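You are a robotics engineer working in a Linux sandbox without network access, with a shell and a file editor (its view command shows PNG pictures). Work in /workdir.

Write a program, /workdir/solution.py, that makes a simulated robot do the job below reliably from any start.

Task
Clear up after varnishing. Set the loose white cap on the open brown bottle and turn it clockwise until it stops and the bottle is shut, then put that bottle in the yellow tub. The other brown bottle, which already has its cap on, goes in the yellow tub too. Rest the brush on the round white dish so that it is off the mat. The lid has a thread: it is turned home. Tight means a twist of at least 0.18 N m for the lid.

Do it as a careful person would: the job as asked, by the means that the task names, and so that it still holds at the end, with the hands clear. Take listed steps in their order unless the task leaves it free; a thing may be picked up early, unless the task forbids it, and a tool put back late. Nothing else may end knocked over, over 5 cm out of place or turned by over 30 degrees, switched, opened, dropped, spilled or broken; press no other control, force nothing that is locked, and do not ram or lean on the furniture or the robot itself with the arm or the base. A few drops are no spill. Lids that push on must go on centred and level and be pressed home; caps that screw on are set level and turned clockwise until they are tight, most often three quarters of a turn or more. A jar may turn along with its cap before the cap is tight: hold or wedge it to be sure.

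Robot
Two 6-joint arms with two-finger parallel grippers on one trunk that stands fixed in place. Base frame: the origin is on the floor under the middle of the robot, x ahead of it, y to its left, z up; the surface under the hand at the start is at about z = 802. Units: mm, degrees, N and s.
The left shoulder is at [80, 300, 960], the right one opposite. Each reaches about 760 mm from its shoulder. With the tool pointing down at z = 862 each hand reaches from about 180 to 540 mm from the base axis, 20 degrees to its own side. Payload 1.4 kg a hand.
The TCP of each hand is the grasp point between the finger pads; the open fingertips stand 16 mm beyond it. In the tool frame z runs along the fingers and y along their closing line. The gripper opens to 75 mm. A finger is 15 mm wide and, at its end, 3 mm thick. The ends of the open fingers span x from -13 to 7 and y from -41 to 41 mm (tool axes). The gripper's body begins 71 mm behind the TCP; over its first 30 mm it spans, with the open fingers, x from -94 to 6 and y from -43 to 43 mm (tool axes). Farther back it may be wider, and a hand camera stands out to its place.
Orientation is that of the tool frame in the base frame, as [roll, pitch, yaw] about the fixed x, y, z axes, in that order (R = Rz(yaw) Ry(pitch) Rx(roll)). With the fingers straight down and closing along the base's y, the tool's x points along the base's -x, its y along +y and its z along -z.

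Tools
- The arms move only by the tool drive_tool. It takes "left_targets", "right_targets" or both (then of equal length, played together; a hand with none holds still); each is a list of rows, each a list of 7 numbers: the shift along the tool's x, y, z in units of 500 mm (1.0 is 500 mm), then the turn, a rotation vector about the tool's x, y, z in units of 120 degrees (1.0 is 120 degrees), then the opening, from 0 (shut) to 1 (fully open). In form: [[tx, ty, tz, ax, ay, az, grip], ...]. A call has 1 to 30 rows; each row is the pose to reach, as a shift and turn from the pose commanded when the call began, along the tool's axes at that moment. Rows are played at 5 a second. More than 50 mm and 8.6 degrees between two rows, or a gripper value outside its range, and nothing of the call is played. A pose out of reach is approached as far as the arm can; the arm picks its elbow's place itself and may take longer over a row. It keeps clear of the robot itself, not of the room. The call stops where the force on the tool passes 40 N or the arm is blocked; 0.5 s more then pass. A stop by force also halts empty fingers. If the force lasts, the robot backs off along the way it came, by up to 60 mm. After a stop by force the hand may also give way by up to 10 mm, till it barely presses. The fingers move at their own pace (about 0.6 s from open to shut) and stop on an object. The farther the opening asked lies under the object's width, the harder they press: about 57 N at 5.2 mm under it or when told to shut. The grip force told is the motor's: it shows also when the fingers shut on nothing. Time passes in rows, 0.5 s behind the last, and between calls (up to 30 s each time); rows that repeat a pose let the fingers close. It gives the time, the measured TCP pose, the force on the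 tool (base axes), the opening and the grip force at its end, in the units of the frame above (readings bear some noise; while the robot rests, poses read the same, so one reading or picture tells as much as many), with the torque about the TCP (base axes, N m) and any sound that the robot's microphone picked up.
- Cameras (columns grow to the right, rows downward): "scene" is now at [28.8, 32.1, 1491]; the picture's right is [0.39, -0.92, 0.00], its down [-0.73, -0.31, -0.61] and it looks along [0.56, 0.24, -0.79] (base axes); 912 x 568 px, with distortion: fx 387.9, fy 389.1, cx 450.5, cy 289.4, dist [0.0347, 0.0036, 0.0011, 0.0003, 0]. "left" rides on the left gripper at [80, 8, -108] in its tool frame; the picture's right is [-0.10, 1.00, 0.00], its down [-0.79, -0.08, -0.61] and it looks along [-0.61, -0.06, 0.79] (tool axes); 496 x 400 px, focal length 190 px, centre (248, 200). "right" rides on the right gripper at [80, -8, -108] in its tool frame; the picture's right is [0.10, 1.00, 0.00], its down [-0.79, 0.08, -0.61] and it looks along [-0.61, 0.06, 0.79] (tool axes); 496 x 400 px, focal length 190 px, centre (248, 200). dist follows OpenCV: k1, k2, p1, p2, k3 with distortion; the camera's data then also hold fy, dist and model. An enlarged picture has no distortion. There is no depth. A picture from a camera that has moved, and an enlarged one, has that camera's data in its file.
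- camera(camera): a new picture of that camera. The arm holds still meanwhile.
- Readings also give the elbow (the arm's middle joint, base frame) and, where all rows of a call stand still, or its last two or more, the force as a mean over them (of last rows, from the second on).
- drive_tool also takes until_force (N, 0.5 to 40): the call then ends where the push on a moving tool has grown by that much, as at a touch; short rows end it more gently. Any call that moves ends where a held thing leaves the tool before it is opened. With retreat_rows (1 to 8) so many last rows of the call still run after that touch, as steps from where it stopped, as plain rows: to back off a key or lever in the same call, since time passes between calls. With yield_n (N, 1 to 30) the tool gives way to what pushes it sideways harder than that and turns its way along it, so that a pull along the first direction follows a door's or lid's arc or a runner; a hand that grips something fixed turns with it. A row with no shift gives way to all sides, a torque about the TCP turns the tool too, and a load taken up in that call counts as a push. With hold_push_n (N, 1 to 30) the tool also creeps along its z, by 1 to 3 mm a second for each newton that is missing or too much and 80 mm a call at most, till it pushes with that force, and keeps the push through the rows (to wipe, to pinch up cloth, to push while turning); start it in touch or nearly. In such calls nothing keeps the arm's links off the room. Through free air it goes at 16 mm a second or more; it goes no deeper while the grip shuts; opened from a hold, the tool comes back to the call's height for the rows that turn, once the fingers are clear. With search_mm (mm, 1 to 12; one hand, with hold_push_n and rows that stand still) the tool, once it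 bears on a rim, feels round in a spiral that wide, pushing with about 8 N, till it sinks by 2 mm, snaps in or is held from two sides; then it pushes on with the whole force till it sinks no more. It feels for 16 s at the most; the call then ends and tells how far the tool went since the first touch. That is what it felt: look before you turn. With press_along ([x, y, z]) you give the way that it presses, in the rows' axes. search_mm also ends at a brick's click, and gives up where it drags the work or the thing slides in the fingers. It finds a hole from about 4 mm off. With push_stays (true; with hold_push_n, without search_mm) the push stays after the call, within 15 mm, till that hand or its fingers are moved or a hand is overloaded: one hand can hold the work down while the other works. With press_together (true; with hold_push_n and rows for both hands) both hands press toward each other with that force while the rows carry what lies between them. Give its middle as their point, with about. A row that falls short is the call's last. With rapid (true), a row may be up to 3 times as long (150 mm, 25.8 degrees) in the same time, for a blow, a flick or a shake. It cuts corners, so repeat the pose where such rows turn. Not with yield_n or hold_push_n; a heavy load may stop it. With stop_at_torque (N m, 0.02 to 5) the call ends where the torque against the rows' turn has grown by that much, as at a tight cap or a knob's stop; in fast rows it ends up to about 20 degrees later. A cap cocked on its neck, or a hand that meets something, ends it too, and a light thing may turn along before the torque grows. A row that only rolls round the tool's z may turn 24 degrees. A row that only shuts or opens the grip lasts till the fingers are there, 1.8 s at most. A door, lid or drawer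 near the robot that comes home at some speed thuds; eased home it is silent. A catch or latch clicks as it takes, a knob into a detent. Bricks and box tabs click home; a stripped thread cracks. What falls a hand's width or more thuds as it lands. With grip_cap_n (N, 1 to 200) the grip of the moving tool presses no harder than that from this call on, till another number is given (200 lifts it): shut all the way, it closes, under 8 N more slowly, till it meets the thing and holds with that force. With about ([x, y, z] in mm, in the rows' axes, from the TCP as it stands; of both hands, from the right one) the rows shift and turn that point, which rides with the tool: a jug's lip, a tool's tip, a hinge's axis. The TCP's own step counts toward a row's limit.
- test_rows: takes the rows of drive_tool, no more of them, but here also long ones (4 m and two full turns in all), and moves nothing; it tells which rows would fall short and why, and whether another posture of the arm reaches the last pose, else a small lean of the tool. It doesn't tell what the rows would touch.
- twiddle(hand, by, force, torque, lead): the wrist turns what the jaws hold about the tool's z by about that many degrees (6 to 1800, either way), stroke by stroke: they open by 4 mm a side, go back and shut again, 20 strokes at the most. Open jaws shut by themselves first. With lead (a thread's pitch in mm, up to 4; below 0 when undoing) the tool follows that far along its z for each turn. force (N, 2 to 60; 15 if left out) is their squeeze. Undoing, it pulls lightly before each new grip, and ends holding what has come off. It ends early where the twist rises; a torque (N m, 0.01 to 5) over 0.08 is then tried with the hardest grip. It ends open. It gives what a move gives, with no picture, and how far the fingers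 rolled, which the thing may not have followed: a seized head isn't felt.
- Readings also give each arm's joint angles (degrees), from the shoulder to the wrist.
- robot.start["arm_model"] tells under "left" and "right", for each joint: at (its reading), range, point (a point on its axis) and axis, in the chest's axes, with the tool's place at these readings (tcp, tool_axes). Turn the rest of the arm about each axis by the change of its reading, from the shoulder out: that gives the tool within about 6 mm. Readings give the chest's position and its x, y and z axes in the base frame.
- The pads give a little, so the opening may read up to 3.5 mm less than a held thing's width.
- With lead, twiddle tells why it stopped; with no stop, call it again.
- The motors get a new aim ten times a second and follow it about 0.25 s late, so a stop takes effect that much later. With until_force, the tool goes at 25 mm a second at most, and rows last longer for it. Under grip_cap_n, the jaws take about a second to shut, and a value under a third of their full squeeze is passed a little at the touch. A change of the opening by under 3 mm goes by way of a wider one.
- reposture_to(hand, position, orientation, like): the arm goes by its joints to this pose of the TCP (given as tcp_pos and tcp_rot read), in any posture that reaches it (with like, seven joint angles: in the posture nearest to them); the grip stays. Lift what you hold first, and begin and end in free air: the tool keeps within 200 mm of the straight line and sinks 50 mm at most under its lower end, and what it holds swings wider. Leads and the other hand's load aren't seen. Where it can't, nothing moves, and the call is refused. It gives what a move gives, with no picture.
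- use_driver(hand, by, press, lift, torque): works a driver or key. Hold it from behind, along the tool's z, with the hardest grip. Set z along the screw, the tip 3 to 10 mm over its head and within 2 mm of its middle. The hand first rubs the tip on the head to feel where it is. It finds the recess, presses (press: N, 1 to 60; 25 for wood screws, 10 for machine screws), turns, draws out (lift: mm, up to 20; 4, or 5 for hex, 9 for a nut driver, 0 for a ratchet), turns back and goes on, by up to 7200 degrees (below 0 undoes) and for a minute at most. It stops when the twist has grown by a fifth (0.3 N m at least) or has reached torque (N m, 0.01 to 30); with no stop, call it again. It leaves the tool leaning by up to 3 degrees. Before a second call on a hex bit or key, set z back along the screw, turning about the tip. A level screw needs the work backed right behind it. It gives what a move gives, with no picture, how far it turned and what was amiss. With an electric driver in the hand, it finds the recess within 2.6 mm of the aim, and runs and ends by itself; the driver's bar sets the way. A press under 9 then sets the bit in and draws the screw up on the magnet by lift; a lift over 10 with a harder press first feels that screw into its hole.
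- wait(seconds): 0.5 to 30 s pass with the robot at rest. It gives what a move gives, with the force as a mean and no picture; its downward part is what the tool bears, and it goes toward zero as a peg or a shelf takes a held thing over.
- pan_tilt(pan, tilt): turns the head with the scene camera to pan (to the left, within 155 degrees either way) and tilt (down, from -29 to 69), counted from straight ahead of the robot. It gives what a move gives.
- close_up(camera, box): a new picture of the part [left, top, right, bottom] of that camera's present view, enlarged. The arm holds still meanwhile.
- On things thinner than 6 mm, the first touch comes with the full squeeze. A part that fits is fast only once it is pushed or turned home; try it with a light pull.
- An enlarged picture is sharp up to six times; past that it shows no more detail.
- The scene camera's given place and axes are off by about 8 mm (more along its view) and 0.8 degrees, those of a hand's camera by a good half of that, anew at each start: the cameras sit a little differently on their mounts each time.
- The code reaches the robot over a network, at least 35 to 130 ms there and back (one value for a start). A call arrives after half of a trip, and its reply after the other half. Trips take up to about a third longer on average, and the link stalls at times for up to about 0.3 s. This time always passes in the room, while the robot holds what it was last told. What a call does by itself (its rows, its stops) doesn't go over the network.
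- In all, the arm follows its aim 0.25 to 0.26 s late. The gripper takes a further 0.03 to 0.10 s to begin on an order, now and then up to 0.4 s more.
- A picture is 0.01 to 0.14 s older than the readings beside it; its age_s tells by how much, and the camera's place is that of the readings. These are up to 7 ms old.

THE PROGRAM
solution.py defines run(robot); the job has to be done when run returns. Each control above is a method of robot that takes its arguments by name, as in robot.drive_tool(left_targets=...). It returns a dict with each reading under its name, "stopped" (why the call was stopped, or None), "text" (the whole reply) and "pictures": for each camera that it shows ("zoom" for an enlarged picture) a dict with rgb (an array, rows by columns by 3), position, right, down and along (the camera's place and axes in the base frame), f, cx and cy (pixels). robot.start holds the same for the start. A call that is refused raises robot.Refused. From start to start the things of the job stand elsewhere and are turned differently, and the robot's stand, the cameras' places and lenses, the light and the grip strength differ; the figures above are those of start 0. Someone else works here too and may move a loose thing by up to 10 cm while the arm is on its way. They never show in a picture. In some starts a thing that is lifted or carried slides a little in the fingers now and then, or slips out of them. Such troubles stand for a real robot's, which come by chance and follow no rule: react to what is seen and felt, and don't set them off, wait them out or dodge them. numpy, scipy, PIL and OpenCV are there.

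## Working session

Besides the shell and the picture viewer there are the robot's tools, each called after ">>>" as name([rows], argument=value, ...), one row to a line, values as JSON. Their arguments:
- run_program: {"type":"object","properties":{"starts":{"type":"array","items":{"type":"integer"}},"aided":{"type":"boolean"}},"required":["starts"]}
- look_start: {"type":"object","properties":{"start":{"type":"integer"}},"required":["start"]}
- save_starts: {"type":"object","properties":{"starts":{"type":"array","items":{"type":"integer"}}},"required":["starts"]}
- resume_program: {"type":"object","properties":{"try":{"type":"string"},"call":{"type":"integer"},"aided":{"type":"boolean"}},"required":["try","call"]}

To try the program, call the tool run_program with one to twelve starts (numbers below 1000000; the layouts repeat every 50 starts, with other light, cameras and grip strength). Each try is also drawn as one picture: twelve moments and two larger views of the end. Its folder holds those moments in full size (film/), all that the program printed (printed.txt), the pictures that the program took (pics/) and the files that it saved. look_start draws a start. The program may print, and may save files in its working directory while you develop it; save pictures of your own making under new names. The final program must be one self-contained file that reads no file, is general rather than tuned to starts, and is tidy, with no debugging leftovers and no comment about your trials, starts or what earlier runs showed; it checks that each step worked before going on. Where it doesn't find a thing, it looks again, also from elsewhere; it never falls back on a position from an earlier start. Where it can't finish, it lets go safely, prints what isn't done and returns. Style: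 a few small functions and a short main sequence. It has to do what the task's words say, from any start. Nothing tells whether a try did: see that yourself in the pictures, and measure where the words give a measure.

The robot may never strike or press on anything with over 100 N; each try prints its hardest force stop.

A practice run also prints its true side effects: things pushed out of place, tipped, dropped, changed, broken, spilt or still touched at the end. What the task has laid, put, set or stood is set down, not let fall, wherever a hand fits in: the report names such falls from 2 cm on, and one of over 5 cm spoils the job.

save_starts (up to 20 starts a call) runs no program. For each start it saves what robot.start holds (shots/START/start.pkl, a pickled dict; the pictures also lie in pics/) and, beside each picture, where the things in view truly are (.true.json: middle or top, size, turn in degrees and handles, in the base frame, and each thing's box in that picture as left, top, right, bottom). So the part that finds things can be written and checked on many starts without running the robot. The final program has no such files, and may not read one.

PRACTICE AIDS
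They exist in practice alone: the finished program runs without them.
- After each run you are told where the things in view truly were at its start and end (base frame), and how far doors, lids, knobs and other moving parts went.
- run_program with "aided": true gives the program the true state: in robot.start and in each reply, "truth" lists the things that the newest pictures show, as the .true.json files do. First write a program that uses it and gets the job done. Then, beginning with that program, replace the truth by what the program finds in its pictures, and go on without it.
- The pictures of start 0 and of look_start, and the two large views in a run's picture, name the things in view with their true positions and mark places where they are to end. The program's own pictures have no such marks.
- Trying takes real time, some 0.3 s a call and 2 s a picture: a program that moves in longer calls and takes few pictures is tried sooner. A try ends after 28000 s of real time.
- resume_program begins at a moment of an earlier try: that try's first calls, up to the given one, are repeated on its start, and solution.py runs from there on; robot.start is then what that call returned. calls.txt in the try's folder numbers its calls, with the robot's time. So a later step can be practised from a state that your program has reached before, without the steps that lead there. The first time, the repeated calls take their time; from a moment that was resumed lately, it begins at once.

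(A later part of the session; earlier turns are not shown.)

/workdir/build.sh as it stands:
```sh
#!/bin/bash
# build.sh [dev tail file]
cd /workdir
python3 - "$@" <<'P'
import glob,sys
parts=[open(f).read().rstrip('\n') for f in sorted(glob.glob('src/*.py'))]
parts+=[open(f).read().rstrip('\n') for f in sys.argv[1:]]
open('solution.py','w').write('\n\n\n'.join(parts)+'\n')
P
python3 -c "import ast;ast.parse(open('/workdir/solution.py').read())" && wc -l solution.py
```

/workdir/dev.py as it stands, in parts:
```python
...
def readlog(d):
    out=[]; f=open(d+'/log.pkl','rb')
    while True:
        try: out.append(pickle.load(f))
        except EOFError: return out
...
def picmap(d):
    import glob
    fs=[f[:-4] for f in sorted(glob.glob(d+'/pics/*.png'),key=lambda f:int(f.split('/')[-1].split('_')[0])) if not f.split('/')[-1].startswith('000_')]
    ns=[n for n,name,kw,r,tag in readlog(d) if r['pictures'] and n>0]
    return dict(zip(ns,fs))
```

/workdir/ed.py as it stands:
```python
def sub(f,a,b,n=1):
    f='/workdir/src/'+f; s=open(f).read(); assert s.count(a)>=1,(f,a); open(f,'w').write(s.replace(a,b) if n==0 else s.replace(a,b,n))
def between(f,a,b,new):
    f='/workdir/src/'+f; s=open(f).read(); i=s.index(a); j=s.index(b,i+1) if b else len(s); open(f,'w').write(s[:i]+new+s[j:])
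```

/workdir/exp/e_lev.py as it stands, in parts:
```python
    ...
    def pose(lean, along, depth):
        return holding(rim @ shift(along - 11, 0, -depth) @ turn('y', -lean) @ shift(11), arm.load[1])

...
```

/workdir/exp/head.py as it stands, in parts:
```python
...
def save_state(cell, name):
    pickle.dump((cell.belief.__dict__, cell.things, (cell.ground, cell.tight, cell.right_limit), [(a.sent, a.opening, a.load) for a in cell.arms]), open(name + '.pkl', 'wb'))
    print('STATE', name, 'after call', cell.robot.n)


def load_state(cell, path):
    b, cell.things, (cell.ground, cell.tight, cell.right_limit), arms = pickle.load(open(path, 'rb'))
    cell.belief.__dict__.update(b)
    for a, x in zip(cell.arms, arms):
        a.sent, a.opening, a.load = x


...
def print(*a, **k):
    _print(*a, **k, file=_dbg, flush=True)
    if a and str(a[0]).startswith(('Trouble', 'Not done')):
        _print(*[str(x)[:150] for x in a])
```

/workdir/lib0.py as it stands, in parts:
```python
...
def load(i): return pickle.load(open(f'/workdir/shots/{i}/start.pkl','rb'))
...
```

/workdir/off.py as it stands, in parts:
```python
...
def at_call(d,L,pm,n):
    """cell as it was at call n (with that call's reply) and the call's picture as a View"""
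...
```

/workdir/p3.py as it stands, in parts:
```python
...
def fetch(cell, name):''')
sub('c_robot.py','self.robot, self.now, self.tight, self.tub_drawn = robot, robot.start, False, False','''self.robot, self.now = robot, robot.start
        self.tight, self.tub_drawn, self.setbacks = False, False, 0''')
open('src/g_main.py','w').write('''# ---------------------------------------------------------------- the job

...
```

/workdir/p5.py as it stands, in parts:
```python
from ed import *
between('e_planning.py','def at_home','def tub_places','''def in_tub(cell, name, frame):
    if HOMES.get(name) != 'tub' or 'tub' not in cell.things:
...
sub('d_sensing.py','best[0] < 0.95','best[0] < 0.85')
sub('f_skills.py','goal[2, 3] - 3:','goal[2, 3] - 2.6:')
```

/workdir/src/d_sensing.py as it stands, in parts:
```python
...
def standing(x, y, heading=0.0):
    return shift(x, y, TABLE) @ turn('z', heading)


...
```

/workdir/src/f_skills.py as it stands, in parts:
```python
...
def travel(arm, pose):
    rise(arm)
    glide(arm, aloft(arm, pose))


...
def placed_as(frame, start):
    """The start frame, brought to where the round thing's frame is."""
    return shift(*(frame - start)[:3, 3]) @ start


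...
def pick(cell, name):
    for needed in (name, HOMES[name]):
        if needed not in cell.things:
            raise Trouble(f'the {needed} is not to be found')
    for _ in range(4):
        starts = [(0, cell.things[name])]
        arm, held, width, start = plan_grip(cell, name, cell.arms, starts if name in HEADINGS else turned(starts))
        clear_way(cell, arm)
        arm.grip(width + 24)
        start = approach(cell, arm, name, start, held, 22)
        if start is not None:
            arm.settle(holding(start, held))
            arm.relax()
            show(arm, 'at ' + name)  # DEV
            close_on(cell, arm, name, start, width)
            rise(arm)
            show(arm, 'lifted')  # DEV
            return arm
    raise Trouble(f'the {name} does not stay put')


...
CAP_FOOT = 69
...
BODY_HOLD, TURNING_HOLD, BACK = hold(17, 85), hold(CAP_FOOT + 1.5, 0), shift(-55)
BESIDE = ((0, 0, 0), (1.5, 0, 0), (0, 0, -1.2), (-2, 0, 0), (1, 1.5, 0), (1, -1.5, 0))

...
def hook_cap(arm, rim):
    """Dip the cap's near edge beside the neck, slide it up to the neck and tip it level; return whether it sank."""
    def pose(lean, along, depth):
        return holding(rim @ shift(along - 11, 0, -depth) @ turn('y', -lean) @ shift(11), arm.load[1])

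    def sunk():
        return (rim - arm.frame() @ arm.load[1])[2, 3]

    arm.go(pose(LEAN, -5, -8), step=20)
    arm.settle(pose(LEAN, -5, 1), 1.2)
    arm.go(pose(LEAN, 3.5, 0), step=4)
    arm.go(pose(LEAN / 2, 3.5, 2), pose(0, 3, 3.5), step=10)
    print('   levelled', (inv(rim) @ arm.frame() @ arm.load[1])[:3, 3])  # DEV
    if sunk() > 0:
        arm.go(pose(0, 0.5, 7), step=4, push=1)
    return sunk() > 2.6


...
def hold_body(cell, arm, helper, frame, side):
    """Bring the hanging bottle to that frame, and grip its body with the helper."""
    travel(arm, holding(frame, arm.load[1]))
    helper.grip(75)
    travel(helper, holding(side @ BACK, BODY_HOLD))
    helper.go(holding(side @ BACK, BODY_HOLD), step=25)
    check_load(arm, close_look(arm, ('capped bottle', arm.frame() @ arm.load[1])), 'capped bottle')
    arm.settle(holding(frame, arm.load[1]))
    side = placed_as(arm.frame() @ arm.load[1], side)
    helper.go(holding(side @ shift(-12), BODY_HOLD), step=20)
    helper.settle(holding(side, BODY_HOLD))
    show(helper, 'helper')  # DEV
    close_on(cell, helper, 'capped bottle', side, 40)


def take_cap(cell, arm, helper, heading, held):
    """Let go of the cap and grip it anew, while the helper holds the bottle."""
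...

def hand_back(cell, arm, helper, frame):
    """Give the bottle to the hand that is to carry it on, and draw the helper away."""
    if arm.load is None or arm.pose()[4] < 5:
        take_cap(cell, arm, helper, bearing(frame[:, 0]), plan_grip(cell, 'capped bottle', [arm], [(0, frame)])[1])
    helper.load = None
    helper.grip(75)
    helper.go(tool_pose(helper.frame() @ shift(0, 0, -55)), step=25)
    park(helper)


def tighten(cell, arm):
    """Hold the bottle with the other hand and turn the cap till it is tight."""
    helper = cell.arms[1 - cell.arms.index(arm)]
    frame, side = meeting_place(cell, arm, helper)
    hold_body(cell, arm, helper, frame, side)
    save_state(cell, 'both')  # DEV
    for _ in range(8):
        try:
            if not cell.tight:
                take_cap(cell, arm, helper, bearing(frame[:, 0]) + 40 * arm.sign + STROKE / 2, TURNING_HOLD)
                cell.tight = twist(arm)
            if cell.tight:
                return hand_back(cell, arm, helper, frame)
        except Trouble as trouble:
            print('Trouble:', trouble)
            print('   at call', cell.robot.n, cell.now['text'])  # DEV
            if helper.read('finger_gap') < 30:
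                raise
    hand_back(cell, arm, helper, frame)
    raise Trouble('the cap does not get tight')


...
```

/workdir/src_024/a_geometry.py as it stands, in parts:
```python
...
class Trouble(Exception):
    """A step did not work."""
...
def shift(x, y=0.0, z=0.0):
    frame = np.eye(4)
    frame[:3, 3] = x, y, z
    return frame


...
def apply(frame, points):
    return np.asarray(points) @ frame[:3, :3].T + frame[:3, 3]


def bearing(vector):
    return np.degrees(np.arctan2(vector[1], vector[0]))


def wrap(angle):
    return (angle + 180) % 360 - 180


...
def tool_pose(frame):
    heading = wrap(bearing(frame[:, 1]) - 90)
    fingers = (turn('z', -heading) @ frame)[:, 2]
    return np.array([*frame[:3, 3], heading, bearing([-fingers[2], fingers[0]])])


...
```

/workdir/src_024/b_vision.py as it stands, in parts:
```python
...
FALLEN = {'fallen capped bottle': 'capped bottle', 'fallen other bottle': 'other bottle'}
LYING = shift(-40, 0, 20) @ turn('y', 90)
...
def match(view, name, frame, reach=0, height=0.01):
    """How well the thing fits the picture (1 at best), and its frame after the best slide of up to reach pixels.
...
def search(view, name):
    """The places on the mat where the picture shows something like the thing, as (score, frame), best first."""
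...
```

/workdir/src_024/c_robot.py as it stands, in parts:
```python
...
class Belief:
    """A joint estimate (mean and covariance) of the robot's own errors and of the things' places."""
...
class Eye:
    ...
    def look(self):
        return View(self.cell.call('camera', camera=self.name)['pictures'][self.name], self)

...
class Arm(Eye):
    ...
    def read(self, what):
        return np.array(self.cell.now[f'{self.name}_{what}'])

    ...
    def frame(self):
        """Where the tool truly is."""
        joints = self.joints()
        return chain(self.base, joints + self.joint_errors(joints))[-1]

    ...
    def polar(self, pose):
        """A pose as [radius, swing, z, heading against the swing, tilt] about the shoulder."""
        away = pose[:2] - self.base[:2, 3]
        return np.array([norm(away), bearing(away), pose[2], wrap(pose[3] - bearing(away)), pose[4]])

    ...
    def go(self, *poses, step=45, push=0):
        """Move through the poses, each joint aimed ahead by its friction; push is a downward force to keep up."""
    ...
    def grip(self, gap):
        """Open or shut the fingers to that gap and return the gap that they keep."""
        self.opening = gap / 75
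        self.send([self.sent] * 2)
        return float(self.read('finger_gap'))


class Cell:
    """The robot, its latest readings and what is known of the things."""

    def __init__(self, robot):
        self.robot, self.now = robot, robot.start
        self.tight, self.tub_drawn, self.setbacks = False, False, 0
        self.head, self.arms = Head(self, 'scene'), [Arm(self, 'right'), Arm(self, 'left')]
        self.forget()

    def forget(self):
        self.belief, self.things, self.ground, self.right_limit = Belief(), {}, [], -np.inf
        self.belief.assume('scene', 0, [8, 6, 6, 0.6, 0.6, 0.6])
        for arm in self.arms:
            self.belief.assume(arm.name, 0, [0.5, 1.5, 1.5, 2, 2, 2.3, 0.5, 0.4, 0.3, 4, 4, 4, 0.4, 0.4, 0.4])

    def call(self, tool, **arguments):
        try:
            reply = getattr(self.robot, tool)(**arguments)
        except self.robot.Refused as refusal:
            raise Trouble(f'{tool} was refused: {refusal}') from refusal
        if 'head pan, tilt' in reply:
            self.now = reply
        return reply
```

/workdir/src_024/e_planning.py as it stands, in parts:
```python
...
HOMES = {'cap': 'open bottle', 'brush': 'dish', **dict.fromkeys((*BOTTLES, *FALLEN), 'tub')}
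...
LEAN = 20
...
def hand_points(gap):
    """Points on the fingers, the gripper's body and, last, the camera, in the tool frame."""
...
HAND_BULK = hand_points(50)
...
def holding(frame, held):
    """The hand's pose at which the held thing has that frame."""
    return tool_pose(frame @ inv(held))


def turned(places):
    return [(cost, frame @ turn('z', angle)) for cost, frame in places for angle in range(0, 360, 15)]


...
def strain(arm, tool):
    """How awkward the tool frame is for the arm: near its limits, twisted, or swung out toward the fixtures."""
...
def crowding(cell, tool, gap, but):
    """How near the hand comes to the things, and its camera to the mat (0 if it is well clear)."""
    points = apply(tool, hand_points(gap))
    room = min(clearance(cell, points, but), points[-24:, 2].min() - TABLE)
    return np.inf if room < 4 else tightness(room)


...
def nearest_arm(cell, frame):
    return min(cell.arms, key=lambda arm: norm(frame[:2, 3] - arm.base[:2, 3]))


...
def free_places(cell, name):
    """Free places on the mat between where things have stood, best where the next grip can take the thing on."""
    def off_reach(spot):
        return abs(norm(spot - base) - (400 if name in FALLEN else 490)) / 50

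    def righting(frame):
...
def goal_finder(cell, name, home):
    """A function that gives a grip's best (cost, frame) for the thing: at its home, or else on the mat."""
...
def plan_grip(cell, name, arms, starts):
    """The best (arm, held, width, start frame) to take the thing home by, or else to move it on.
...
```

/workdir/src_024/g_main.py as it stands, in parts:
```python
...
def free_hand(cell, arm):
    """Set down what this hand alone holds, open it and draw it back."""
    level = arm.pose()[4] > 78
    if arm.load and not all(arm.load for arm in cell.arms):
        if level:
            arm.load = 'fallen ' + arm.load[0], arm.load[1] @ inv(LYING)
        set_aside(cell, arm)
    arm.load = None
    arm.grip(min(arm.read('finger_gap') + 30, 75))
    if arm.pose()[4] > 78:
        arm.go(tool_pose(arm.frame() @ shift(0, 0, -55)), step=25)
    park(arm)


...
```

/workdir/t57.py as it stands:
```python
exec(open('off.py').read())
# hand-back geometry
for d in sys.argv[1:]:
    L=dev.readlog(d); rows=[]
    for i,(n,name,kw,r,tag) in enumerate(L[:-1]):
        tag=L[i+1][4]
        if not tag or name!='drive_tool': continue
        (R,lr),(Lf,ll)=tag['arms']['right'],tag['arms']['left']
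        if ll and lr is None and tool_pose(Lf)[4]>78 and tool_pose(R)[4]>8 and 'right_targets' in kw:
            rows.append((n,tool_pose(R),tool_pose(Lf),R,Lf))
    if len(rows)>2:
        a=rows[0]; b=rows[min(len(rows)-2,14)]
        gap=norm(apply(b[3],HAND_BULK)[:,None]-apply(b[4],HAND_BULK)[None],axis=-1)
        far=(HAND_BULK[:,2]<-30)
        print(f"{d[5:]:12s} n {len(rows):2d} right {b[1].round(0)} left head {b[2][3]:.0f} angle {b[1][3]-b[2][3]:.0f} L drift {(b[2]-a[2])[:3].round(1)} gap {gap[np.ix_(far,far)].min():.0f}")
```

```bash
cd /workdir && cat off.py dbg.sh ed.py; grep -n -i "trouble\|STATE\|Not done" runs/030_start34/dbg.txt | cut -c1-200; tail -30 runs/030_start34/printed.txt | cut -c1-200; grep -h "load capped bottle" runs/02[14]_*/dbg.txt runs/030_*/dbg.txt | cut -c1-150
```

```text
import glob
for f in sorted(glob.glob('/workdir/src/*.py')): exec(open(f).read())
import dev,time,pickle,sys
np.set_printoptions(precision=2,suppress=True,linewidth=220)
NM={'tub':'tub','open':'open bottle','shut':'other bottle','dish':'dish','brush':'brush','cap':'cap'}
class Fake:
    def __init__(s,start): s.start=start
def draw(view,items,scale=1):
    im=np.clip(view.image[...,::-1]*60,0,255).astype(np.uint8).copy()
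    if scale!=1: im=cv2.resize(im,None,fx=scale,fy=scale)
    S=lambda p:np.round(((p+.5)*scale-.5)*16).astype(np.int32)
    for name,frame in items:
        for _,_,px in outlines(view,name,frame): cv2.polylines(im,[S(px)],True,(0,255,0),1,cv2.LINE_AA,4)
        for e in find_edges(view,name,frame,1.5)[0]: cv2.circle(im,tuple(S(e[5:])),24,(0,0,255),-1,cv2.LINE_AA,4)
    return im
def masks(view):
    return (np.dstack([view.masks['white'],view.masks['white']*.8+view.masks['yellow'],view.masks['brown']+view.masks['yellow']]).clip(0,1)*255).astype(np.uint8)
class Plain:
    def true_frame(s,g): return g
class Replay:
    """Gives a run's logged replies in order."""
    class Refused(Exception): pass
    def __init__(s,d,n=0):
        s.L=dev.readlog(d); s.pm=dev.picmap(d); s.start=s.L[n][3]; s.n=n; s.tag=None
    def __getattr__(s,name):
        def f(**kw):
            s.n+=1; n,nm,k,r,tag=s.L[s.n]
            if nm!=name: raise SystemExit(f'replay left at call {n}: {name} instead of {nm}')
            r=dict(r)
            if r['pictures']: r['pictures']={c:dev.loadpic(s.pm[n]) for c in r['pictures']}
            return r
        return f
def at_call(d,L,pm,n):
    """cell as it was at call n (with that call's reply) and the call's picture as a View"""
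    _,name,kw,r,tag=L[n]
    now=next(L[k][3] for k in range(n,-1,-1) if 'head pan, tilt' in L[k][3])
    cell=Cell(Fake(now)); cell.belief.mean=tag['mean']; cell.belief.slots=tag['slots']; cell.things=dict(tag['things'])
    for a in cell.arms: a.load=tag['arms'][a.name][1]
    view=None
    if r['pictures']:
        eye={'scene':cell.head,'right':cell.arms[0],'left':cell.arms[1]}[kw['camera']]
        view=View(dev.loadpic(pm[n]),eye)
    return cell,view
def truth_of(r):
    cur={}
    T=[t for t in r.get('truth',[]) if 'size' in t]
    for t in T:
        k={'varnish bottle':'open' if t['size'][2]>70 else 'shut','yellow parts tub':'tub','glue brush':'brush','glue dish':'dish'}.get(t['name'])
        if k: cur[k]=t
    lids=[t for t in T if t['name']=='lid']
    if 'shut' in cur: lids=[t for t in lids if not 28<norm(np.array(t['centre'])-cur['shut']['centre'])<35]
    else: lids=[t for t in lids if abs(t['centre'][2]-867)>.5]
    if len(lids)==1: cur['cap']=lids[0]
    return cur
#!/bin/bash
# dbg.sh RUN [from to] : compact debug log
grep -v '^left_\|^right_\|^chest\|^head\|^stops\|^right joints\|^left joints\|^stopped' runs/$1/dbg.txt | grep -v "${4:-credit}" | sed -n "${2:-1},${3:-200}p" | cut -c1-200
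def sub(f,a,b,n=1):
    f='/workdir/src/'+f; s=open(f).read(); assert s.count(a)>=1,(f,a); open(f,'w').write(s.replace(a,b) if n==0 else s.replace(a,b,n))
def between(f,a,b,new):
    f='/workdir/src/'+f; s=open(f).read(); i=s.index(a); j=s.index(b,i+1) if b else len(s); open(f,'w').write(s[:i]+new+s[j:])
31:STATE stock0 after call 47
43:STATE over after call 64
53:STATE hanging after call 79
58:STATE both after call 91
65:Trouble: the fingers missed the capped bottle
91:Trouble: the right arm does not get where it should
115:Trouble: the right arm does not get where it should
139:Trouble: the fingers missed the capped bottle
165:Trouble: the right arm does not get where it should
189:Trouble: the right arm does not get where it should
213:Trouble: the right arm does not get where it should
237:Trouble: the right arm does not get where it should
259:Trouble: there is no free place for the fallen capped bottle
    ~~~~~~~~~~^^^^^^^^^^^^^^^^^^^^^^^^^^^^
  File "solution.py", line 573, in settle
    raise Trouble(f'the {self.name} arm does not get where it should')
<run_path>.Trouble: the right arm does not get where it should

During handling of the above exception, another exception occurred:

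Traceback (most recent call last):
  File "solution.py", line 1513, in run
    let_go(cell)
    ~~~~~~^^^^^^
  File "solution.py", line 1489, in let_go
    free_hand(cell, arm)
    ~~~~~~~~~^^^^^^^^^^^
  File "solution.py", line 1474, in free_hand
    set_aside(cell, arm)
    ~~~~~~~~~^^^^^^^^^^^
  File "solution.py", line 1210, in set_aside
    _, goal = goal_finder(cell, name, False)(arm, held, arm.read('finger_gap'))
              ~~~~~~~~~~~^^^^^^^^^^^^^^^^^^^
  File "solution.py", line 1036, in goal_finder
    places = free_places(cell, name)
  File "solution.py", line 1020, in free_places
    base = nearest_arm(cell, cell.things[HOMES[name]]).base[:2, 3]
                                         ~~~~~^^^^^^
KeyError: 'fallen fallen capped bottle'
   load capped bottle (array([-0.18, -1.62, -0.75, -1.19,  0.77, -0.02]), np.float64(0.8837209302325582))
   load capped bottle (array([-2.4 , -0.46,  2.05,  0.19, -2.24, -0.01]), np.float64(0.8522727272727273))
   load capped bottle (array([ 0.45, -0.07, -0.43,  0.04, -0.24,  0.  ]), np.float64(0.896551724137931))
   load capped bottle (array([ 1.43,  0.32, -0.73,  0.69, -0.65, -0.01]), np.float64(0.7303370786516854))
   load capped bottle (array([ 1.41,  0.46, -1.09,  0.43, -0.99, -0.04]), np.float64(0.8275862068965517))
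   load capped bottle (array([-0.45,  0.74, -0.1 ,  0.31, -0.31, -0.01]), np.float64(0.8604651162790697))
   load capped bottle (array([-0.68,  0.78,  0.7 ,  0.45, -1.08, -0.03]), np.float64(0.8045977011494253))
   load capped bottle (array([-1.65,  0.58,  0.25,  0.44,  0.2 ,  0.  ]), np.float64(0.9257542080073976))
   load capped bottle (array([-0.11,  0.9 ,  2.19,  0.86, -3.59, -0.08]), np.float64(0.7931034482758621))
   load capped bottle (array([-1.51,  0.47,  1.9 ,  0.68, -2.57, -0.03]), np.float64(0.8977272727272727))
   load capped bottle (array([-1.28, -0.17,  1.24,  0.34, -2.24, -0.  ]), np.float64(0.7640449438202247))
   load capped bottle (array([-0.95,  0.52, -0.96,  0.33,  1.01,  0.03]), np.float64(0.7865168539325843))
   load capped bottle (array([ 1.71,  0.94, -1.23,  0.25, -0.67, -0.01]), np.float64(0.7303370786516854))
   load capped bottle (array([ 0.76,  0.88, -1.64,  0.41,  0.43,  0.01]), np.float64(0.7191011235955056))
   load capped bottle (array([-3.03, -2.42,  3.58, -0.55, -2.33,  0.02]), np.float64(0.8045977011494253))
   load capped bottle (array([-2.56,  0.53,  2.76,  0.66, -3.14, -0.06]), np.float64(0.8068181818181818))
   load capped bottle (array([-2.28,  1.66, -0.47,  0.82,  0.98,  0.01]), np.float64(0.8255813953488372))
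   load capped bottle (array([-1.16,  0.06,  0.18,  0.12,  0.58,  0.  ]), np.float64(0.8953488372093024))
   load capped bottle (array([ 0.29,  0.52, -0.84,  0.49, -0.6 , -0.  ]), np.float64(0.8837209302325582))
   load capped bottle (array([ 1.03, -0.89, -0.5 ,  0.14, -1.02, -0.01]), np.float64(0.8620689655172413))
   load capped bottle (array([-3.37, -0.13,  3.99,  0.48, -1.43, -0.01]), np.float64(0.7816091954022989))
   load capped bottle (array([-2.36,  1.14,  0.54,  0.72,  0.33,  0.01]), np.float64(0.9186046511627907))
   load capped bottle (array([ 0.82,  0.7 ,  0.75,  0.42, -2.88, -0.01]), np.float64(0.7752808988764045))
   load capped bottle (array([-0.33, -0.21,  1.56,  0.2 , -2.94, -0.03]), np.float64(0.8314606741573034))
   load capped bottle None
   load capped bottle (array([-0.37,  0.  ,  1.66,  0.6 , -3.15, -0.07]), np.float64(0.797752808988764))
   load capped bottle (array([-1.79, -0.83,  0.4 , -0.26, -0.01,  0.  ]), np.float64(0.908516073551357))
   load capped bottle (array([-1.25,  0.89, -0.09, -0.  ,  0.43, -0.  ]), np.float64(0.8045977011494253))
   load capped bottle (array([-2.23,  0.97,  2.78,  0.49, -2.56, -0.  ]), np.float64(0.8390804597701149))
   load capped bottle (array([ 4.  ,  0.18, -1.38,  0.12, -1.42,  0.01]), np.float64(0.6629213483146067))
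   load capped bottle (array([ 0.45, -0.21, -1.1 ,  0.13, -0.09,  0.  ]), np.float64(0.8255813953488372))
   load capped bottle (array([-1.4 ,  0.6 ,  0.61,  0.44,  0.3 ,  0.01]), np.float64(0.9249620003395331))
   load capped bottle (array([ 0.27, -0.18,  0.26,  0.1 , -0.27,  0.  ]), np.float64(0.8837209302325582))
   load capped bottle (array([ 0.96,  0.49, -0.04,  1.09, -0.82, -0.02]), np.float64(0.8372093023255814))
   load capped bottle (array([-0.57,  0.11,  0.43,  0.48,  0.51,  0.01]), np.float64(0.8488372093023255))
```

```bash
cd /workdir && ./build.sh exp/head.py && python3 t57.py runs/024_* runs/030_* 2>&1 | tail -30; python3 t56.py runs/024_* runs/030_* 2>&1 | tail -40
```

```text
1556 solution.py
024_start14  n  9 right [ 352. -167.  958.   25.   65.] left head -95 angle 120 L drift [-2.1 -0.3 -8. ] gap 31
024_start15  n  7 right [ 370. -218.  963.   15.   72.] left head -75 angle 90 L drift [-1.5 -0.6 -3. ] gap 10
024_start16  n  6 right [ 373. -216.  969.   15.   57.] left head -75 angle 90 L drift [ 0.  -0.7 -0.6] gap 7
024_start18  n  5 right [ 375. -214.  978.   15.   50.] left head -75 angle 90 L drift [-1.   0.2 -6.2] gap 18
024_start19  n  6 right [ 369. -220.  958.   15.   71.] left head -76 angle 91 L drift [-3.3 -0.5 -5.8] gap 9
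024_start21  n  5 right [ 368. -216.  987.   15.   50.] left head -76 angle 90 L drift [-1.1 -0.6 -2.9] gap 21
024_start22  n  6 right [ 371. -218.  965.   15.   49.] left head -75 angle 90 L drift [-1.9  0.3 -0.8] gap 11
024_start23  n 13 right [ 373. -218.  966.   15.   50.] left head -75 angle 90 L drift [-1.  -1.5 -2.5] gap 12
024_start25  n  6 right [ 372. -218.  961.   15.   65.] left head -75 angle 90 L drift [-1.5 -1.7 -3.2] gap 5
024_start27  n  9 right [ 372. -218.  961.   15.   50.] left head -76 angle 91 L drift [-2.9 -1.6 -3.6] gap 7
024_start28  n  7 right [ 374. -214.  967.   15.   50.] left head -75 angle 91 L drift [-1.5  0.6 -2.5] gap 11
024_start39  n 17 right [ 367. -218.  955.   15.   72.] left head -75 angle 90 L drift [-2.8 -0.1 -9.9] gap 9
030_start29  n  7 right [ 373. -214.  957.   15.   65.] left head -76 angle 91 L drift [-1.8  0.3 -6.3] gap 5
030_start31  n  6 right [ 370. -220.  954.   15.   58.] left head -76 angle 90 L drift [ -3.9  -0.2 -10.3] gap 5
030_start33  n  6 right [ 368. -221.  963.   15.   64.] left head -75 angle 90 L drift [-2.  -0.6 -4.4] gap 10
030_start34  n 130 right [ 379. -216.  971.   15.   51.] left head -60 angle 75 L drift [-0.9  1.2 -9.4] gap 7
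030_start35  n  4 right [ 372. -215.  981.   15.   37.] left head -76 angle 91 L drift [-2.5 -0.4 -4.7] gap 26
030_start36  n  7 right [ 379. -216.  959.   15.   44.] left head -75 angle 90 L drift [ -1.    1.8 -10.8] gap 15
030_start37  n  5 right [ 373. -216.  990.   15.   44.] left head -75 angle 90 L drift [-0.2 -0.6 -1.7] gap 26
030_start38  n  5 right [ 376. -215.  990.   15.   30.] left head -61 angle 76 L drift [-0.5 -0.6 -0.6] gap 25
030_start55  n  8 right [ 377. -215.  969.   15.   44.] left head -75 angle 90 L drift [ 0.5 -0.7 -0.8] gap 15
030_start73  n  5 right [ 374. -216.  993.   15.   50.] left head -76 angle 90 L drift [0.6 0.3 2.6] gap 25
030_start77  n  6 right [ 377. -216.  967.   15.   50.] left head -75 angle 90 L drift [-1.  -0.7 -2.6] gap 10
024_start14   84 head   16 tilt  37 rad 407 | high err [ 0.34  2.09 -1.08] | low true z 43 xy [-7.  1.] bel [-7.8  0.7 43.7] F -2.1 | slid z 41 bel [ 0.4  0.7 41.5] bt 2 | max bt 4 end bel z 40.5
024_start15   70 head   60 tilt  44 rad 422 | high err [ 0.62 -0.06 -0.53] | low true z 44 xy [-7.6 -0.9] bel [-7.7 -0.7 43.8] F 0.9 | slid z 44 bel [ 1.3  0.  43.9] bt 5 | max bt 5 end bel z 39.3
024_start16   71 head   75 tilt  44 rad 462 | high err [ 3.17  0.81 -2.  ] | low true z 42 xy [-4.1 -0.1] bel [-7.8 -1.1 44.3] F 2.7 | slid z 42 bel [ 0.6  0.9 43.8] bt 3 | max bt 3 end bel z 40.8
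024_start18   73 head   89 tilt  29 rad 459 | high err [ 2.17  1.6  -2.35] | low true z 43 xy [-6.   0.9] bel [-8.1 -0.2 44.2] F 1.8 | slid z 41 bel [-0.1  1.6 42.9] bt 1 | max bt 1 end bel z 39.3
024_start19   68 head   75 tilt  37 rad 448 | high err [ 0.64  0.22 -1.94] | low true z 42 xy [-8.2 -0.1] bel [-7.4  0.6 43.7] F 1.7 | slid z 41 bel [ 0.4  2.6 42.6] bt 1 | max bt 1 end bel z 39.8
024_start21   73 head   46 tilt   9 rad 337 | high err [-1.   -0.37 -1.26] | low true z 43 xy [-9.9 -1.4] bel [-8.  -0.8 44. ] F -1.8 | slid z 42 bel [ 0.4  1.9 42.6] bt 0 | max bt 1 end bel z 38.3
024_start22   69 head   75 tilt  19 rad 399 | high err [ 0.87  0.35 -1.96] | low true z 43 xy [-7.3  0.1] bel [-8.1 -0.3 44.2] F 1.8 | slid z 41 bel [ 0.6  1.2 42.6] bt 1 | max bt 1 end bel z 39.6
024_start23   68 head   75 tilt  20 rad 334 | high err [ 0.33 -0.56 -1.36] | low true z 42 xy [-8.  -1.1] bel [-8.2 -0.2 43.7] F 1.5 | slid z 43 bel [ 2.5  0.9 44.7] bt 7 | max bt 16 end bel z 44.6
024_start23   76 head   75 tilt  20 rad 334 | high err [ 1.98  0.68 -0.97] | low true z 42 xy [-6.3  0.4] bel [-7.8 -0.6 43.7] F -2.4 | slid z 43 bel [ 1.4  1.2 44. ] bt 6 | max bt 12 end bel z 43.6
024_start23   85 head   75 tilt  20 rad 354 | high err [ 1.82  1.21 -1.86] | low true z 42 xy [-2.9 -0.8] bel [-5.2 -0.6 43.2] F 0.0 | slid z 42 bel [ 3.5  0.6 43.6] bt 5 | max bt 6 end bel z 41.5
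024_start25   71 head   75 tilt  31 rad 388 | high err [ 0.09 -0.32 -0.87] | low true z 43 xy [-9.2 -0.4] bel [-7.8  1.  43.5] F -0.3 | slid z 42 bel [ 0.4  2.5 41.9] bt 1 | max bt 1 end bel z 39.2
024_start27   70 head   75 tilt  21 rad 344 | high err [ 0.35 -1.04 -1.31] | low true z 42 xy [-8.2 -0.1] bel [-7.9 -0.3 43.2] F -0.6 | slid z 43 bel [ 1.5  1.1 44.4] bt 7 | max bt 13 end bel z 43.8
024_start27   79 head   75 tilt  20 rad 344 | high err [ 1.38  0.56 -1.06] | low true z 42 xy [-6.3  0.4] bel [-7.8  0.2 43.2] F -0.5 | slid z 43 bel [ 1.2  1.2 44.1] bt 6 | max bt 15 end bel z 43.8
024_start27   88 head   75 tilt  20 rad 345 | high err [ 1.07  0.75 -1.37] | low true z 42 xy [-4.1 -0.1] bel [-5.1  0.7 42.9] F 0.9 | slid z 43 bel [ 3.3  0.1 44. ] bt 6 | max bt 6 end bel z 39.4
024_start28   71 head   45 tilt  19 rad 358 | high err [-1.63  1.06 -0.13] | low true z 44 xy [-9.9  1.5] bel [-8.3  0.2 43.4] F 0.4 | slid z 42 bel [ 0.2  1.5 41.9] bt 0 | max bt 1 end bel z 38.1
024_start39   72 head   30 tilt  44 rad 516 | high err [ 0.66  0.78 -1.5 ] | low true z 44 xy [-6.7  0.4] bel [-7.9 -0.1 44.4] F -0.8 | slid z 42 bel [ 0.1  0.7 42.4] bt 1 | max bt 1 end bel z 39.3
030_start29   68 head   75 tilt  44 rad 486 | high err [ 2.19 -0.44 -2.33] | low true z 44 xy [-6.1 -0.6] bel [-7.5  0.4 45.1] F 2.5 | slid z 44 bel [ 0.9  1.2 45.7] bt 3 | max bt 3 end bel z 39.7
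030_start30   69 head   45 tilt  20 rad 352 | high err [-0.81  0.98 -0.83] | low true z 46 xy [-7.8  0.7] bel [-7.7 -0.5 46.9] F -1.0 | slid z 44 bel [-0.3  1.5 44.2] bt 0 | max bt 0 end bel z 44.2
030_start31   72 head   45 tilt  44 rad 436 | high err [ 2.87  0.96 -0.73] | low true z 43 xy [-5.6  1.5] bel [-8.   0.1 44.6] F 1.4 | slid z 44 bel [ 1.1  0.5 45.8] bt 3 | max bt 3 end bel z 39.7
030_start33   69 head   90 tilt  19 rad 325 | high err [-1.32 -1.2  -0.17] | low true z 45 xy [-11.   -1.1] bel [-8.7 -0.  45.4] F -0.3 | slid z 44 bel [ 0.3  2.4 44.3] bt 0 | max bt 1 end bel z 38.3
030_start34   68 head   90 tilt  10 rad 266 | high err [ 0.67 -0.45 -2.18] | low true z 42 xy [-8. -1.] bel [-7.6  0.  44.2] F 2.5 | slid z 43 bel [ 0.6  1.1 45. ] bt 6 | max bt 6 end bel z 40.3
030_start35   78 head   75 tilt  31 rad 459 | high err [ 1.3   0.99 -2.78] | low true z 44 xy [-6.3  0.3] bel [-8.1  0.  46.7] F 1.0 | slid z 45 bel [ 2.2 -0.  47.7] bt 3 | max bt 3 end bel z 40.7
030_start36   78 head   59 tilt  45 rad 393 | high err [ 4.4   2.4  -0.78] | low true z 44 xy [-5.5  1.5] bel [-7.8  0.  44.4] F 2.0 | slid z 46 bel [ 0.7  0.4 47.2] bt 4 | max bt 8 end bel z 42.1
030_start37   73 head   60 tilt  10 rad 286 | high err [-0.46 -0.47 -0.34] | low true z 45 xy [-8.4 -1.4] bel [-8.3 -0.1 45.5] F 1.5 | slid z 44 bel [-0.5  2.  44.7] bt 0 | max bt 0 end bel z 38.7
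030_start38   75 head   45 tilt   9 rad 366 | high err [-0.64  0.9   0.17] | low true z 45 xy [-9.2  0.8] bel [-8.3 -0.1 45.3] F -0.8 | slid z 44 bel [-0.7  2.  44.5] bt 0 | max bt 1 end bel z 38.5
030_start55   71 head   60 tilt  10 rad 313 | high err [ 1.18  0.52 -0.53] | low true z 44 xy [-7.7  1.3] bel [-8.3  0.4 45. ] F -1.6 | slid z 44 bel [ 0.6  2.3 45.2] bt 2 | max bt 2 end bel z 39.5
030_start73   75 head   76 tilt  20 rad 334 | high err [ 0.35 -0.33 -0.04] | low true z 45 xy [-8.2 -0.1] bel [-8.2  0.7 45.6] F 1.6 | slid z 44 bel [-0.   1.7 44.4] bt 0 | max bt 7 end bel z 41.6
030_start77   68 head   75 tilt  20 rad 342 | high err [ 1.05  0.59 -0.7 ] | low true z 44 xy [-7.5  1.1] bel [-7.4  0.7 44.6] F -1.7 | slid z 43 bel [-0.4  1.1 44. ] bt 0 | max bt 0 end bel z 39.5
```

```bash
cd /workdir && cat > t59.py <<'E'
exec(open('off.py').read())
d='runs/030_start34'
L=dev.readlog(d); pm=dev.picmap(d)
n=len(L)-1
print(n,L[n][1])
cell,_=at_call(d,L,pm,n)
b,things,(cell.ground,cell.tight,cell.right_limit),arms=pickle.load(open(d+'/both.pkl','rb'))
for a in cell.arms: print(a.name,a.pose(),a.load and a.load[0], a.read('finger_gap'))
print({k:v[:3,3] for k,v in cell.things.items()}, cell.ground)
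h=cell.arms[1]
held=h.load[1]@inv(LYING)
print(held)
P=free_places(cell,'fallen capped bottle')
print(len(P),sorted(c for c,f in P)[:10], sum(np.isfinite([c for c,f in P])))
for c,f in sorted(P,key=lambda p:p[0])[:20]:
    t=f@inv(held)
    print(round(c,2),f[:2,3],round(bearing(f[:,0])),holding(f,held),h.polar(holding(f,held)),strain(h,t),crowding(cell,t,55,[]))
E
python3 t59.py
```

```text
279 drive_tool
right [ 375.83 -215.15  957.08   14.68   51.94] None 43.5
left [ 368.09 -200.9   887.67  -60.23   80.46] capped bottle 39.2
{'tub': array([611.51, -33.49, 801.  ]), 'other bottle': array([362.43,  -2.96, 801.  ]), 'dish': array([615.66, 232.37, 801.  ]), 'brush': array([434.29, 142.63, 800.99])} [array([611.32, -33.57]), array([ 279.65, -138.92]), array([362.53,  -2.97]), array([615.92, 232.33]), array([433.96, 142.  ]), array([ 478.18, -244.48]), array([ 410, -150]), array([410, 150])]
[[ -1.    -0.     0.09 -17.63]
 [ -0.     1.    -0.     2.04]
 [ -0.09  -0.    -1.    32.98]
 [  0.     0.     0.     1.  ]]
400 [np.float64(0.8555446148653137), np.float64(0.9243980471992357), np.float64(0.9530462940642185), np.float64(0.9863017977000963), np.float64(1.1426661785633945), np.float64(1.2542657899715806), np.float64(1.2779850904314043), np.float64(1.3194397872288637), np.float64(1.4070024567893575), np.float64(1.4301957721713523)] 49
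0.86 [ 420. -120.] -60 [ 410.93 -108.23  835.39  -59.99   -4.95] [538.34 -49.32 835.39 -10.67  -4.95] inf 0.0
0.92 [ 450. -240.] 90 [ 451.97 -254.72  835.39   90.01   -4.95] [679.23 -54.75 835.39 144.77  -4.95] inf 0.0
0.95 [ 450. -210.] 105 [ 455.71 -223.71  835.39  105.01   -4.95] [656.4  -52.93 835.39 157.94  -4.95] inf 0.0
0.99 [ 420. -150.] -60 [ 410.93 -138.23  835.39  -59.99   -4.95] [561.43 -51.31 835.39  -8.67  -4.95] inf 0.0
1.14 [ 420. -210.] 90 [ 421.97 -224.72  835.39   90.01   -4.95] [637.46 -55.4  835.39 145.41  -4.95] inf 0.0
1.25 [ 450. -240.] 105 [ 455.71 -253.71  835.39  105.01   -4.95] [680.58 -54.45 835.39 159.46  -4.95] inf 0.0
1.28 [ 420. -180.] -60 [ 410.93 -168.23  835.39  -59.99   -4.95] [585.15 -53.15 835.39  -6.84  -4.95] inf 0.0
1.32 [ 390. -150.] -45 [ 378.2  -140.98  835.39  -44.99   -4.95] [543.8  -54.19 835.39   9.2   -4.95] inf 0.0
1.41 [ 450. -210.] -75 [ 444.29 -196.29  835.39  -74.99   -4.95] [627.68 -52.25 835.39 -22.74  -4.95] inf 0.0
1.43 [ 420. -210.] 105 [ 425.71 -223.71  835.39  105.01   -4.95] [638.77 -55.07 835.39 160.09  -4.95] inf 0.0
1.51 [ 390. -120.] -45 [ 378.2  -110.98  835.39  -44.99   -4.95] [519.76 -52.25 835.39   7.26  -4.95] inf 0.0
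1.53 [ 390. -150.] -60 [ 380.93 -138.23  835.39  -59.99   -4.95] [543.18 -53.78 835.39  -6.2   -4.95] inf 0.0
1.56 [ 420. -150.] -75 [ 414.29 -136.29  835.39  -74.99   -4.95] [562.02 -50.92 835.39 -24.07  -4.95] inf 0.0
1.62 [ 420. -210.] -60 [ 410.93 -198.23  835.39  -59.99   -4.95] [609.42 -54.84 835.39  -5.15  -4.95] inf 0.0
1.66 [ 420. -120.] -75 [ 414.29 -106.29  835.39  -74.99   -4.95] [539.06 -48.91 835.39 -26.08  -4.95] inf 0.0
1.71 [ 420. -180.] -75 [ 414.29 -166.29  835.39  -74.99   -4.95] [585.61 -52.77 835.39 -22.22  -4.95] inf 0.0
1.71 [ 450. -150.] -75 [ 444.29 -136.29  835.39  -74.99   -4.95] [581.4  -48.63 835.39 -26.36  -4.95] inf 0.0
1.74 [ 390. -120.] -60 [ 380.93 -108.23  835.39  -59.99   -4.95] [519.28 -51.83 835.39  -8.16  -4.95] inf 0.0
1.75 [ 480. -240.] 105 [ 485.71 -253.71  835.39  105.01   -4.95] [698.45 -52.45 835.39 157.46  -4.95] inf 0.0
1.77 [ 450. -240.] -75 [ 444.29 -226.29  835.39  -74.99   -4.95] [651.66 -53.86 835.39 -21.12  -4.95] inf 0.0
```

```bash
cd /workdir && cat > t60.py <<'E'
exec(open('off.py').read())
import re
for d in sys.argv[1:]:
    m=re.search(r'STATE both after call (\d+)',open(d+'/dbg.txt').read())
    if not m: continue
    n=int(m[1]); L=dev.readlog(d); pm=dev.picmap(d)
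    cell,_=at_call(d,L,pm,n)
    b,things,(cell.ground,cell.tight,cell.right_limit),arms=pickle.load(open(d+'/both.pkl','rb'))
    cell.things=things
    arm,helper=cell.arms
    for a,x in zip(cell.arms,arms): a.sent,a.opening,a.load=x
    bottle=placed_as(helper.frame()@helper.load[1],np.eye(4))
    out=f'{d[5:]:12s} lim {cell.right_limit:.0f} helper {helper.pose()[3]:.0f} '
    for least in (85,100,115):
        starts=[(c,f) for c,f in turned([(0,bottle)]) if abs(wrap(bearing(f[:,0])-helper.pose()[3]))>least]
        _,held,_,start=plan_grip(cell,'capped bottle',[arm],starts)
        tool=start@inv(held)
        gap=norm(apply(tool,hand_points(44))[:,None]-apply(helper.frame(),hand_points(40))[None],axis=-1)
        far=(HAND_BULK[:,2]<-30)
        out+=f'| {tool_pose(tool)[3:].round(0)} s {strain(arm,tool):.1f} gap {gap[np.ix_(far,far)].min():.0f} '
    print(out,flush=True)
E
time python3 t60.py runs/024_* runs/030_*
```

```text
024_start14  lim -315 helper -96 | [ 0. 65.] s 2.2 gap 20 | [45. 65.] s 2.3 gap 56 | [45. 65.] s 2.3 gap 56 
024_start15  lim -470 helper -75 | [45. 72.] s 3.4 gap 41 | [45. 72.] s 3.4 gap 41 | [45. 72.] s 3.4 gap 41 
024_start16  lim -460 helper -75 | [30. 58.] s 1.5 gap 29 | [30. 58.] s 1.5 gap 29 | [45. 58.] s 1.6 gap 40 
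024_start18  lim -475 helper -75 | [30. 50.] s 0.9 gap 27 | [30. 50.] s 0.9 gap 27 | [45. 50.] s 0.9 gap 38 
024_start19  lim -425 helper -75 | [45. 72.] s 3.6 gap 41 | [45. 72.] s 3.6 gap 41 | [45. 72.] s 3.6 gap 41 
024_start21  lim -490 helper -75 | [45. 50.] s 0.8 gap 38 | [45. 50.] s 0.8 gap 38 | [45. 50.] s 0.8 gap 38 
024_start22  lim -480 helper -75 | [45. 50.] s 0.8 gap 39 | [45. 50.] s 0.8 gap 39 | [45. 50.] s 0.8 gap 39 
024_start23  lim -515 helper -75 | [30. 50.] s 0.8 gap 28 | [30. 50.] s 0.8 gap 28 | [45. 50.] s 0.9 gap 39 
024_start25  lim -525 helper -75 | [45. 65.] s 2.4 gap 40 | [45. 65.] s 2.4 gap 40 | [45. 65.] s 2.4 gap 40 
024_start27  lim -470 helper -75 | [30. 50.] s 0.9 gap 27 | [30. 50.] s 0.9 gap 27 | [45. 50.] s 0.9 gap 38 
024_start28  lim -515 helper -75 | [30. 50.] s 0.9 gap 26 | [30. 50.] s 0.9 gap 26 | [45. 50.] s 0.9 gap 37 
024_start39  lim -630 helper -75 | [45. 72.] s 3.6 gap 41 | [45. 72.] s 3.6 gap 41 | [45. 72.] s 3.6 gap 41 
030_start29  lim -475 helper -75 | [45. 65.] s 2.5 gap 40 | [45. 65.] s 2.5 gap 40 | [45. 65.] s 2.5 gap 40 
030_start31  lim -415 helper -75 | [60. 65.] s 2.4 gap 51 | [60. 65.] s 2.4 gap 51 | [60. 65.] s 2.4 gap 51 
030_start33  lim -485 helper -75 | [60. 65.] s 2.3 gap 52 | [60. 65.] s 2.3 gap 52 | [60. 65.] s 2.3 gap 52 
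030_start34  lim -630 helper -60 | [30. 50.] s 0.8 gap 16 | [45. 50.] s 0.9 gap 27 | [60. 50.] s 1.0 gap 38 
030_start35  lim -465 helper -75 | [15. 37.] s 0.2 gap 19 | [30. 37.] s 0.2 gap 28 | [45. 44.] s 0.5 gap 38 
030_start36  lim -420 helper -76 | [30. 44.] s 0.5 gap 27 | [30. 44.] s 0.5 gap 27 | [45. 44.] s 0.5 gap 37 
030_start37  lim -430 helper -75 | [30. 44.] s 0.5 gap 28 | [30. 44.] s 0.5 gap 28 | [45. 44.] s 0.5 gap 38 
030_start38  lim -430 helper -60 | [30. 30.] s 0.0 gap 21 | [45. 30.] s 0.2 gap 28 | [60. 30.] s 0.4 gap 35 
030_start55  lim -480 helper -75 | [30. 44.] s 0.4 gap 27 | [30. 44.] s 0.4 gap 27 | [45. 44.] s 0.4 gap 38 
030_start73  lim -515 helper -75 | [30. 50.] s 0.8 gap 27 | [30. 50.] s 0.8 gap 27 | [45. 50.] s 0.8 gap 38 
030_start77  lim -465 helper -75 | [30. 50.] s 0.8 gap 27 | [30. 50.] s 0.8 gap 27 | [45. 50.] s 0.9 gap 38 
real	1m8.193s
user	1m8.255s
sys	0m0.093s
```

```bash
cd /workdir && cp -r src src_030 && python3 - <<'E'
from ed import *
sub('c_robot.py','''class Cell:
    """The robot''','''class Things(dict):
    """The frames of the things that have been found, by name."""

    def __missing__(self, name):
        raise Trouble(f'the {name} is not to be found')


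class Cell:
    """The robot''')
sub('c_robot.py',"Belief(), {}, [], -np.inf","Belief(), Things(), [], -np.inf")
sub('f_skills.py','''    for needed in (name, HOMES[name]):
        if needed not in cell.things:
            raise Trouble(f'the {needed} is not to be found')
''','')
sub('f_skills.py',"BESIDE = ((0, 0, 0), (1.5, 0, 0), (0, 0, -1.2), (-2, 0, 0), (1, 1.5, 0), (1, -1.5, 0))",
 "BESIDE = ((0, 0, 0), (0.5, 0, -1.3), (2, 0, -0.5), (-1.5, 0, -1.5), (1, 1.5, -1), (1, -1.5, -1))")
sub('f_skills.py','''    arm.go(pose(LEAN / 2, 3.5, 2), pose(0, 3, 3.5), step=10)
''','''    arm.go(pose(LEAN / 2, 3.3, 0.3), pose(0, 3, 0.5), step=10)
    print('   level', (inv(rim) @ arm.frame() @ arm.load[1])[:3, 3])  # DEV
    arm.go(pose(0, 3, 4), step=3)
''')
sub('f_skills.py','''    travel(arm, holding(frame, arm.load[1]))
    helper.grip(75)
''','''    travel(arm, holding(frame, arm.load[1]))
    print('   hangs', match(arm.look(), 'capped bottle', arm.frame() @ arm.load[1], 15)[0])  # DEV
    if match(arm.look(), 'capped bottle', arm.frame() @ arm.load[1], 15)[0] < 0.3:
        arm.load = 'cap', arm.load[1] @ shift(0, 0, CAP_FOOT)
        raise Trouble('the bottle does not hang from the cap')
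    helper.grip(75)
''')
between('f_skills.py','def hand_back(','    helper.load = None','''def hand_back(cell, arm, helper):
    """Give the bottle to the hand that is to carry it on, coming from well beside the helper, which then withdraws."""
    if arm.load is None or arm.pose()[4] < 5:
        starts = turned([(0, placed_as(helper.frame() @ helper.load[1], np.eye(4)))])
        starts = [(cost, frame) for cost, frame in starts if abs(wrap(bearing(frame[:, 0]) - helper.pose()[3])) > 110]
        _, held, _, start = plan_grip(cell, 'capped bottle', [arm], starts)
        take_cap(cell, arm, helper, bearing(start[:, 0]), held)
''')
sub('f_skills.py','hand_back(cell, arm, helper, frame)','hand_back(cell, arm, helper)',0)
sub('f_skills.py','''            if helper.read('finger_gap') < 30:
                raise
''','''            cell.setbacks += 1
            if helper.read('finger_gap') < 30:
                raise
''')
sub('g_main.py','''    level = arm.pose()[4] > 78
    if arm.load and not all(arm.load for arm in cell.arms):
        if level:
            arm.load = 'fallen ' + arm.load[0], arm.load[1] @ inv(LYING)
''','''    if arm.load and not all(arm.load for arm in cell.arms):
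        if arm.load[0] == 'capped bottle' and arm.pose()[4] > 78:
            arm.load = 'fallen capped bottle', arm.load[1] @ inv(LYING)
''')
sub('e_planning.py','''        return abs(norm(spot - base) - (400 if name in FALLEN else 490)) / 50
''','''        arm = nearest_arm(cell, standing(*spot) if name in FALLEN else cell.things[HOMES[name]])
        return abs(norm(spot - arm.base[:2, 3]) - (400 if name in FALLEN else 490)) / 50
''')
sub('e_planning.py','''    base = nearest_arm(cell, cell.things[HOMES[name]]).base[:2, 3]
''','')
s=open('exp/head.py').read()
s=s.replace("cell.belief.__dict__, cell.things,","cell.belief.__dict__, dict(cell.things),").replace("    cell.belief.__dict__.update(b)\n","    cell.belief.__dict__.update(b)\n    cell.things = Things(cell.things)\n")
open('exp/head.py','w').write(s)
E
cat > t61.py <<'E'
exec(open('off.py').read())
import re
for d in sys.argv[1:]:
    m=re.search(r'STATE both after call (\d+)',open(d+'/dbg.txt').read())
    if not m: continue
    n=int(m[1]); L=dev.readlog(d); pm=dev.picmap(d)
    cell,_=at_call(d,L,pm,n)
    b,things,(cell.ground,cell.tight,cell.right_limit),arms=pickle.load(open(d+'/both.pkl','rb'))
    cell.things=things
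    arm,helper=cell.arms
    for a,x in zip(cell.arms,arms): a.sent,a.opening,a.load=x
    t=time.time()
    cost,goal=goal_finder(cell,'fallen capped bottle',False)(helper,helper.load[1]@inv(LYING),40)
    # hanging check on the plain view before the zoom
    k=max(k for k in pm if k<n and L[k][1]=='camera' and L[k][2]['camera']=='right')
    c,v=at_call(d,L,pm,k)
    a=c.arms[0]
    print(d,round(cost,1),goal is not None and goal[:2,3],round(time.time()-t,1),'hang',match(v,'capped bottle',a.frame()@a.load[1],15)[0],flush=True)
E
python3 t61.py runs/024_* runs/030_*; grep -n "STATE\|load capped\|Trouble" runs/030_start30/dbg.txt | head
```

```text
runs/024_start14 3.2 [390.  60.] 1.4 hang 0.9058981420253256
runs/024_start15 2.2 [420.  90.] 1.2 hang 0.8802283360407903
runs/024_start16 2.1 [420.  90.] 1.0 hang 0.9071660988558189
runs/024_start18 3.6 [390.  30.] 0.8 hang 0.9237175225683967
runs/024_start19 7.0 [420. -30.] 0.8 hang 0.9115479115479116
runs/024_start21 4.6 [480. 240.] 0.9 hang 0.9090745977145522
runs/024_start22 6.7 [420.  90.] 0.8 hang 0.9125099050970312
runs/024_start23 3.4 [450. 180.] 0.8 hang 0.9243440470496235
runs/024_start25 3.7 [420. 180.] 0.8 hang 0.9026893861630055
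runs/024_start27 2.9 [330. -30.] 1.2 hang 0.918102225421989
runs/024_start28 inf False 1.3 hang 0.9219343836580671
runs/024_start39 3.1 [420. 150.] 0.8 hang 0.8833884195939096
runs/030_start29 3.8 [420.  90.] 1.0 hang 0.9148571264443277
runs/030_start31 4.6 [420.  30.] 1.2 hang 0.9001910077926082
runs/030_start33 3.4 [330. -30.] 1.1 hang 0.9060313425192784
runs/030_start34 10.1 [420.  60.] 1.1 hang 0.9120149325228967
runs/030_start35 2.9 [420.  90.] 1.4 hang 0.9262693156732892
runs/030_start36 2.9 [420. 150.] 0.9 hang 0.8795180722891566
runs/030_start37 3.6 [420.  90.] 1.1 hang 0.9377302146000446
runs/030_start38 4.8 [420.  60.] 0.9 hang 0.9061586991567461
runs/030_start55 8.7 [390. 120.] 1.3 hang 0.930649812774044
runs/030_start73 3.4 [450. 180.] 0.9 hang 0.9179938198241027
runs/030_start77 2.2 [330.  30.] 1.0 hang 0.9254284674716694
31:STATE stock0 after call 47
43:STATE over after call 65
53:STATE hanging after call 82
54:   load capped bottle None
58:Trouble: the fingers missed the capped bottle
106:STATE stock1 after call 146
107:Trouble: the cap is not to be found
155:STATE stock2 after call 190
156:Trouble: the cap is not to be found
201:STATE stock3 after call 231
```

```bash
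cd /workdir && python3 - <<'E'
from ed import *
sub('f_skills.py','''    print('   hangs', match(arm.look(), 'capped bottle', arm.frame() @ arm.load[1], 15)[0])  # DEV
''','')
sub('f_skills.py','''15)[0] < 0.3:''','''15)[0] < 0.4:''')
E
cat > t62.py <<'E'
exec(open('off.py').read())
d='runs/030_start30'
L=dev.readlog(d); pm=dev.picmap(d)
k=min(k for k in pm if k>82 and L[k][1]=='camera')
c,v=at_call(d,L,pm,k); a=c.arms[0]
print(k,match(v,'capped bottle',a.frame()@a.load[1],15)[0])
E
python3 t62.py; ./build.sh exp/head.py
```

```text
89 0.22940563086548488
1569 solution.py
```

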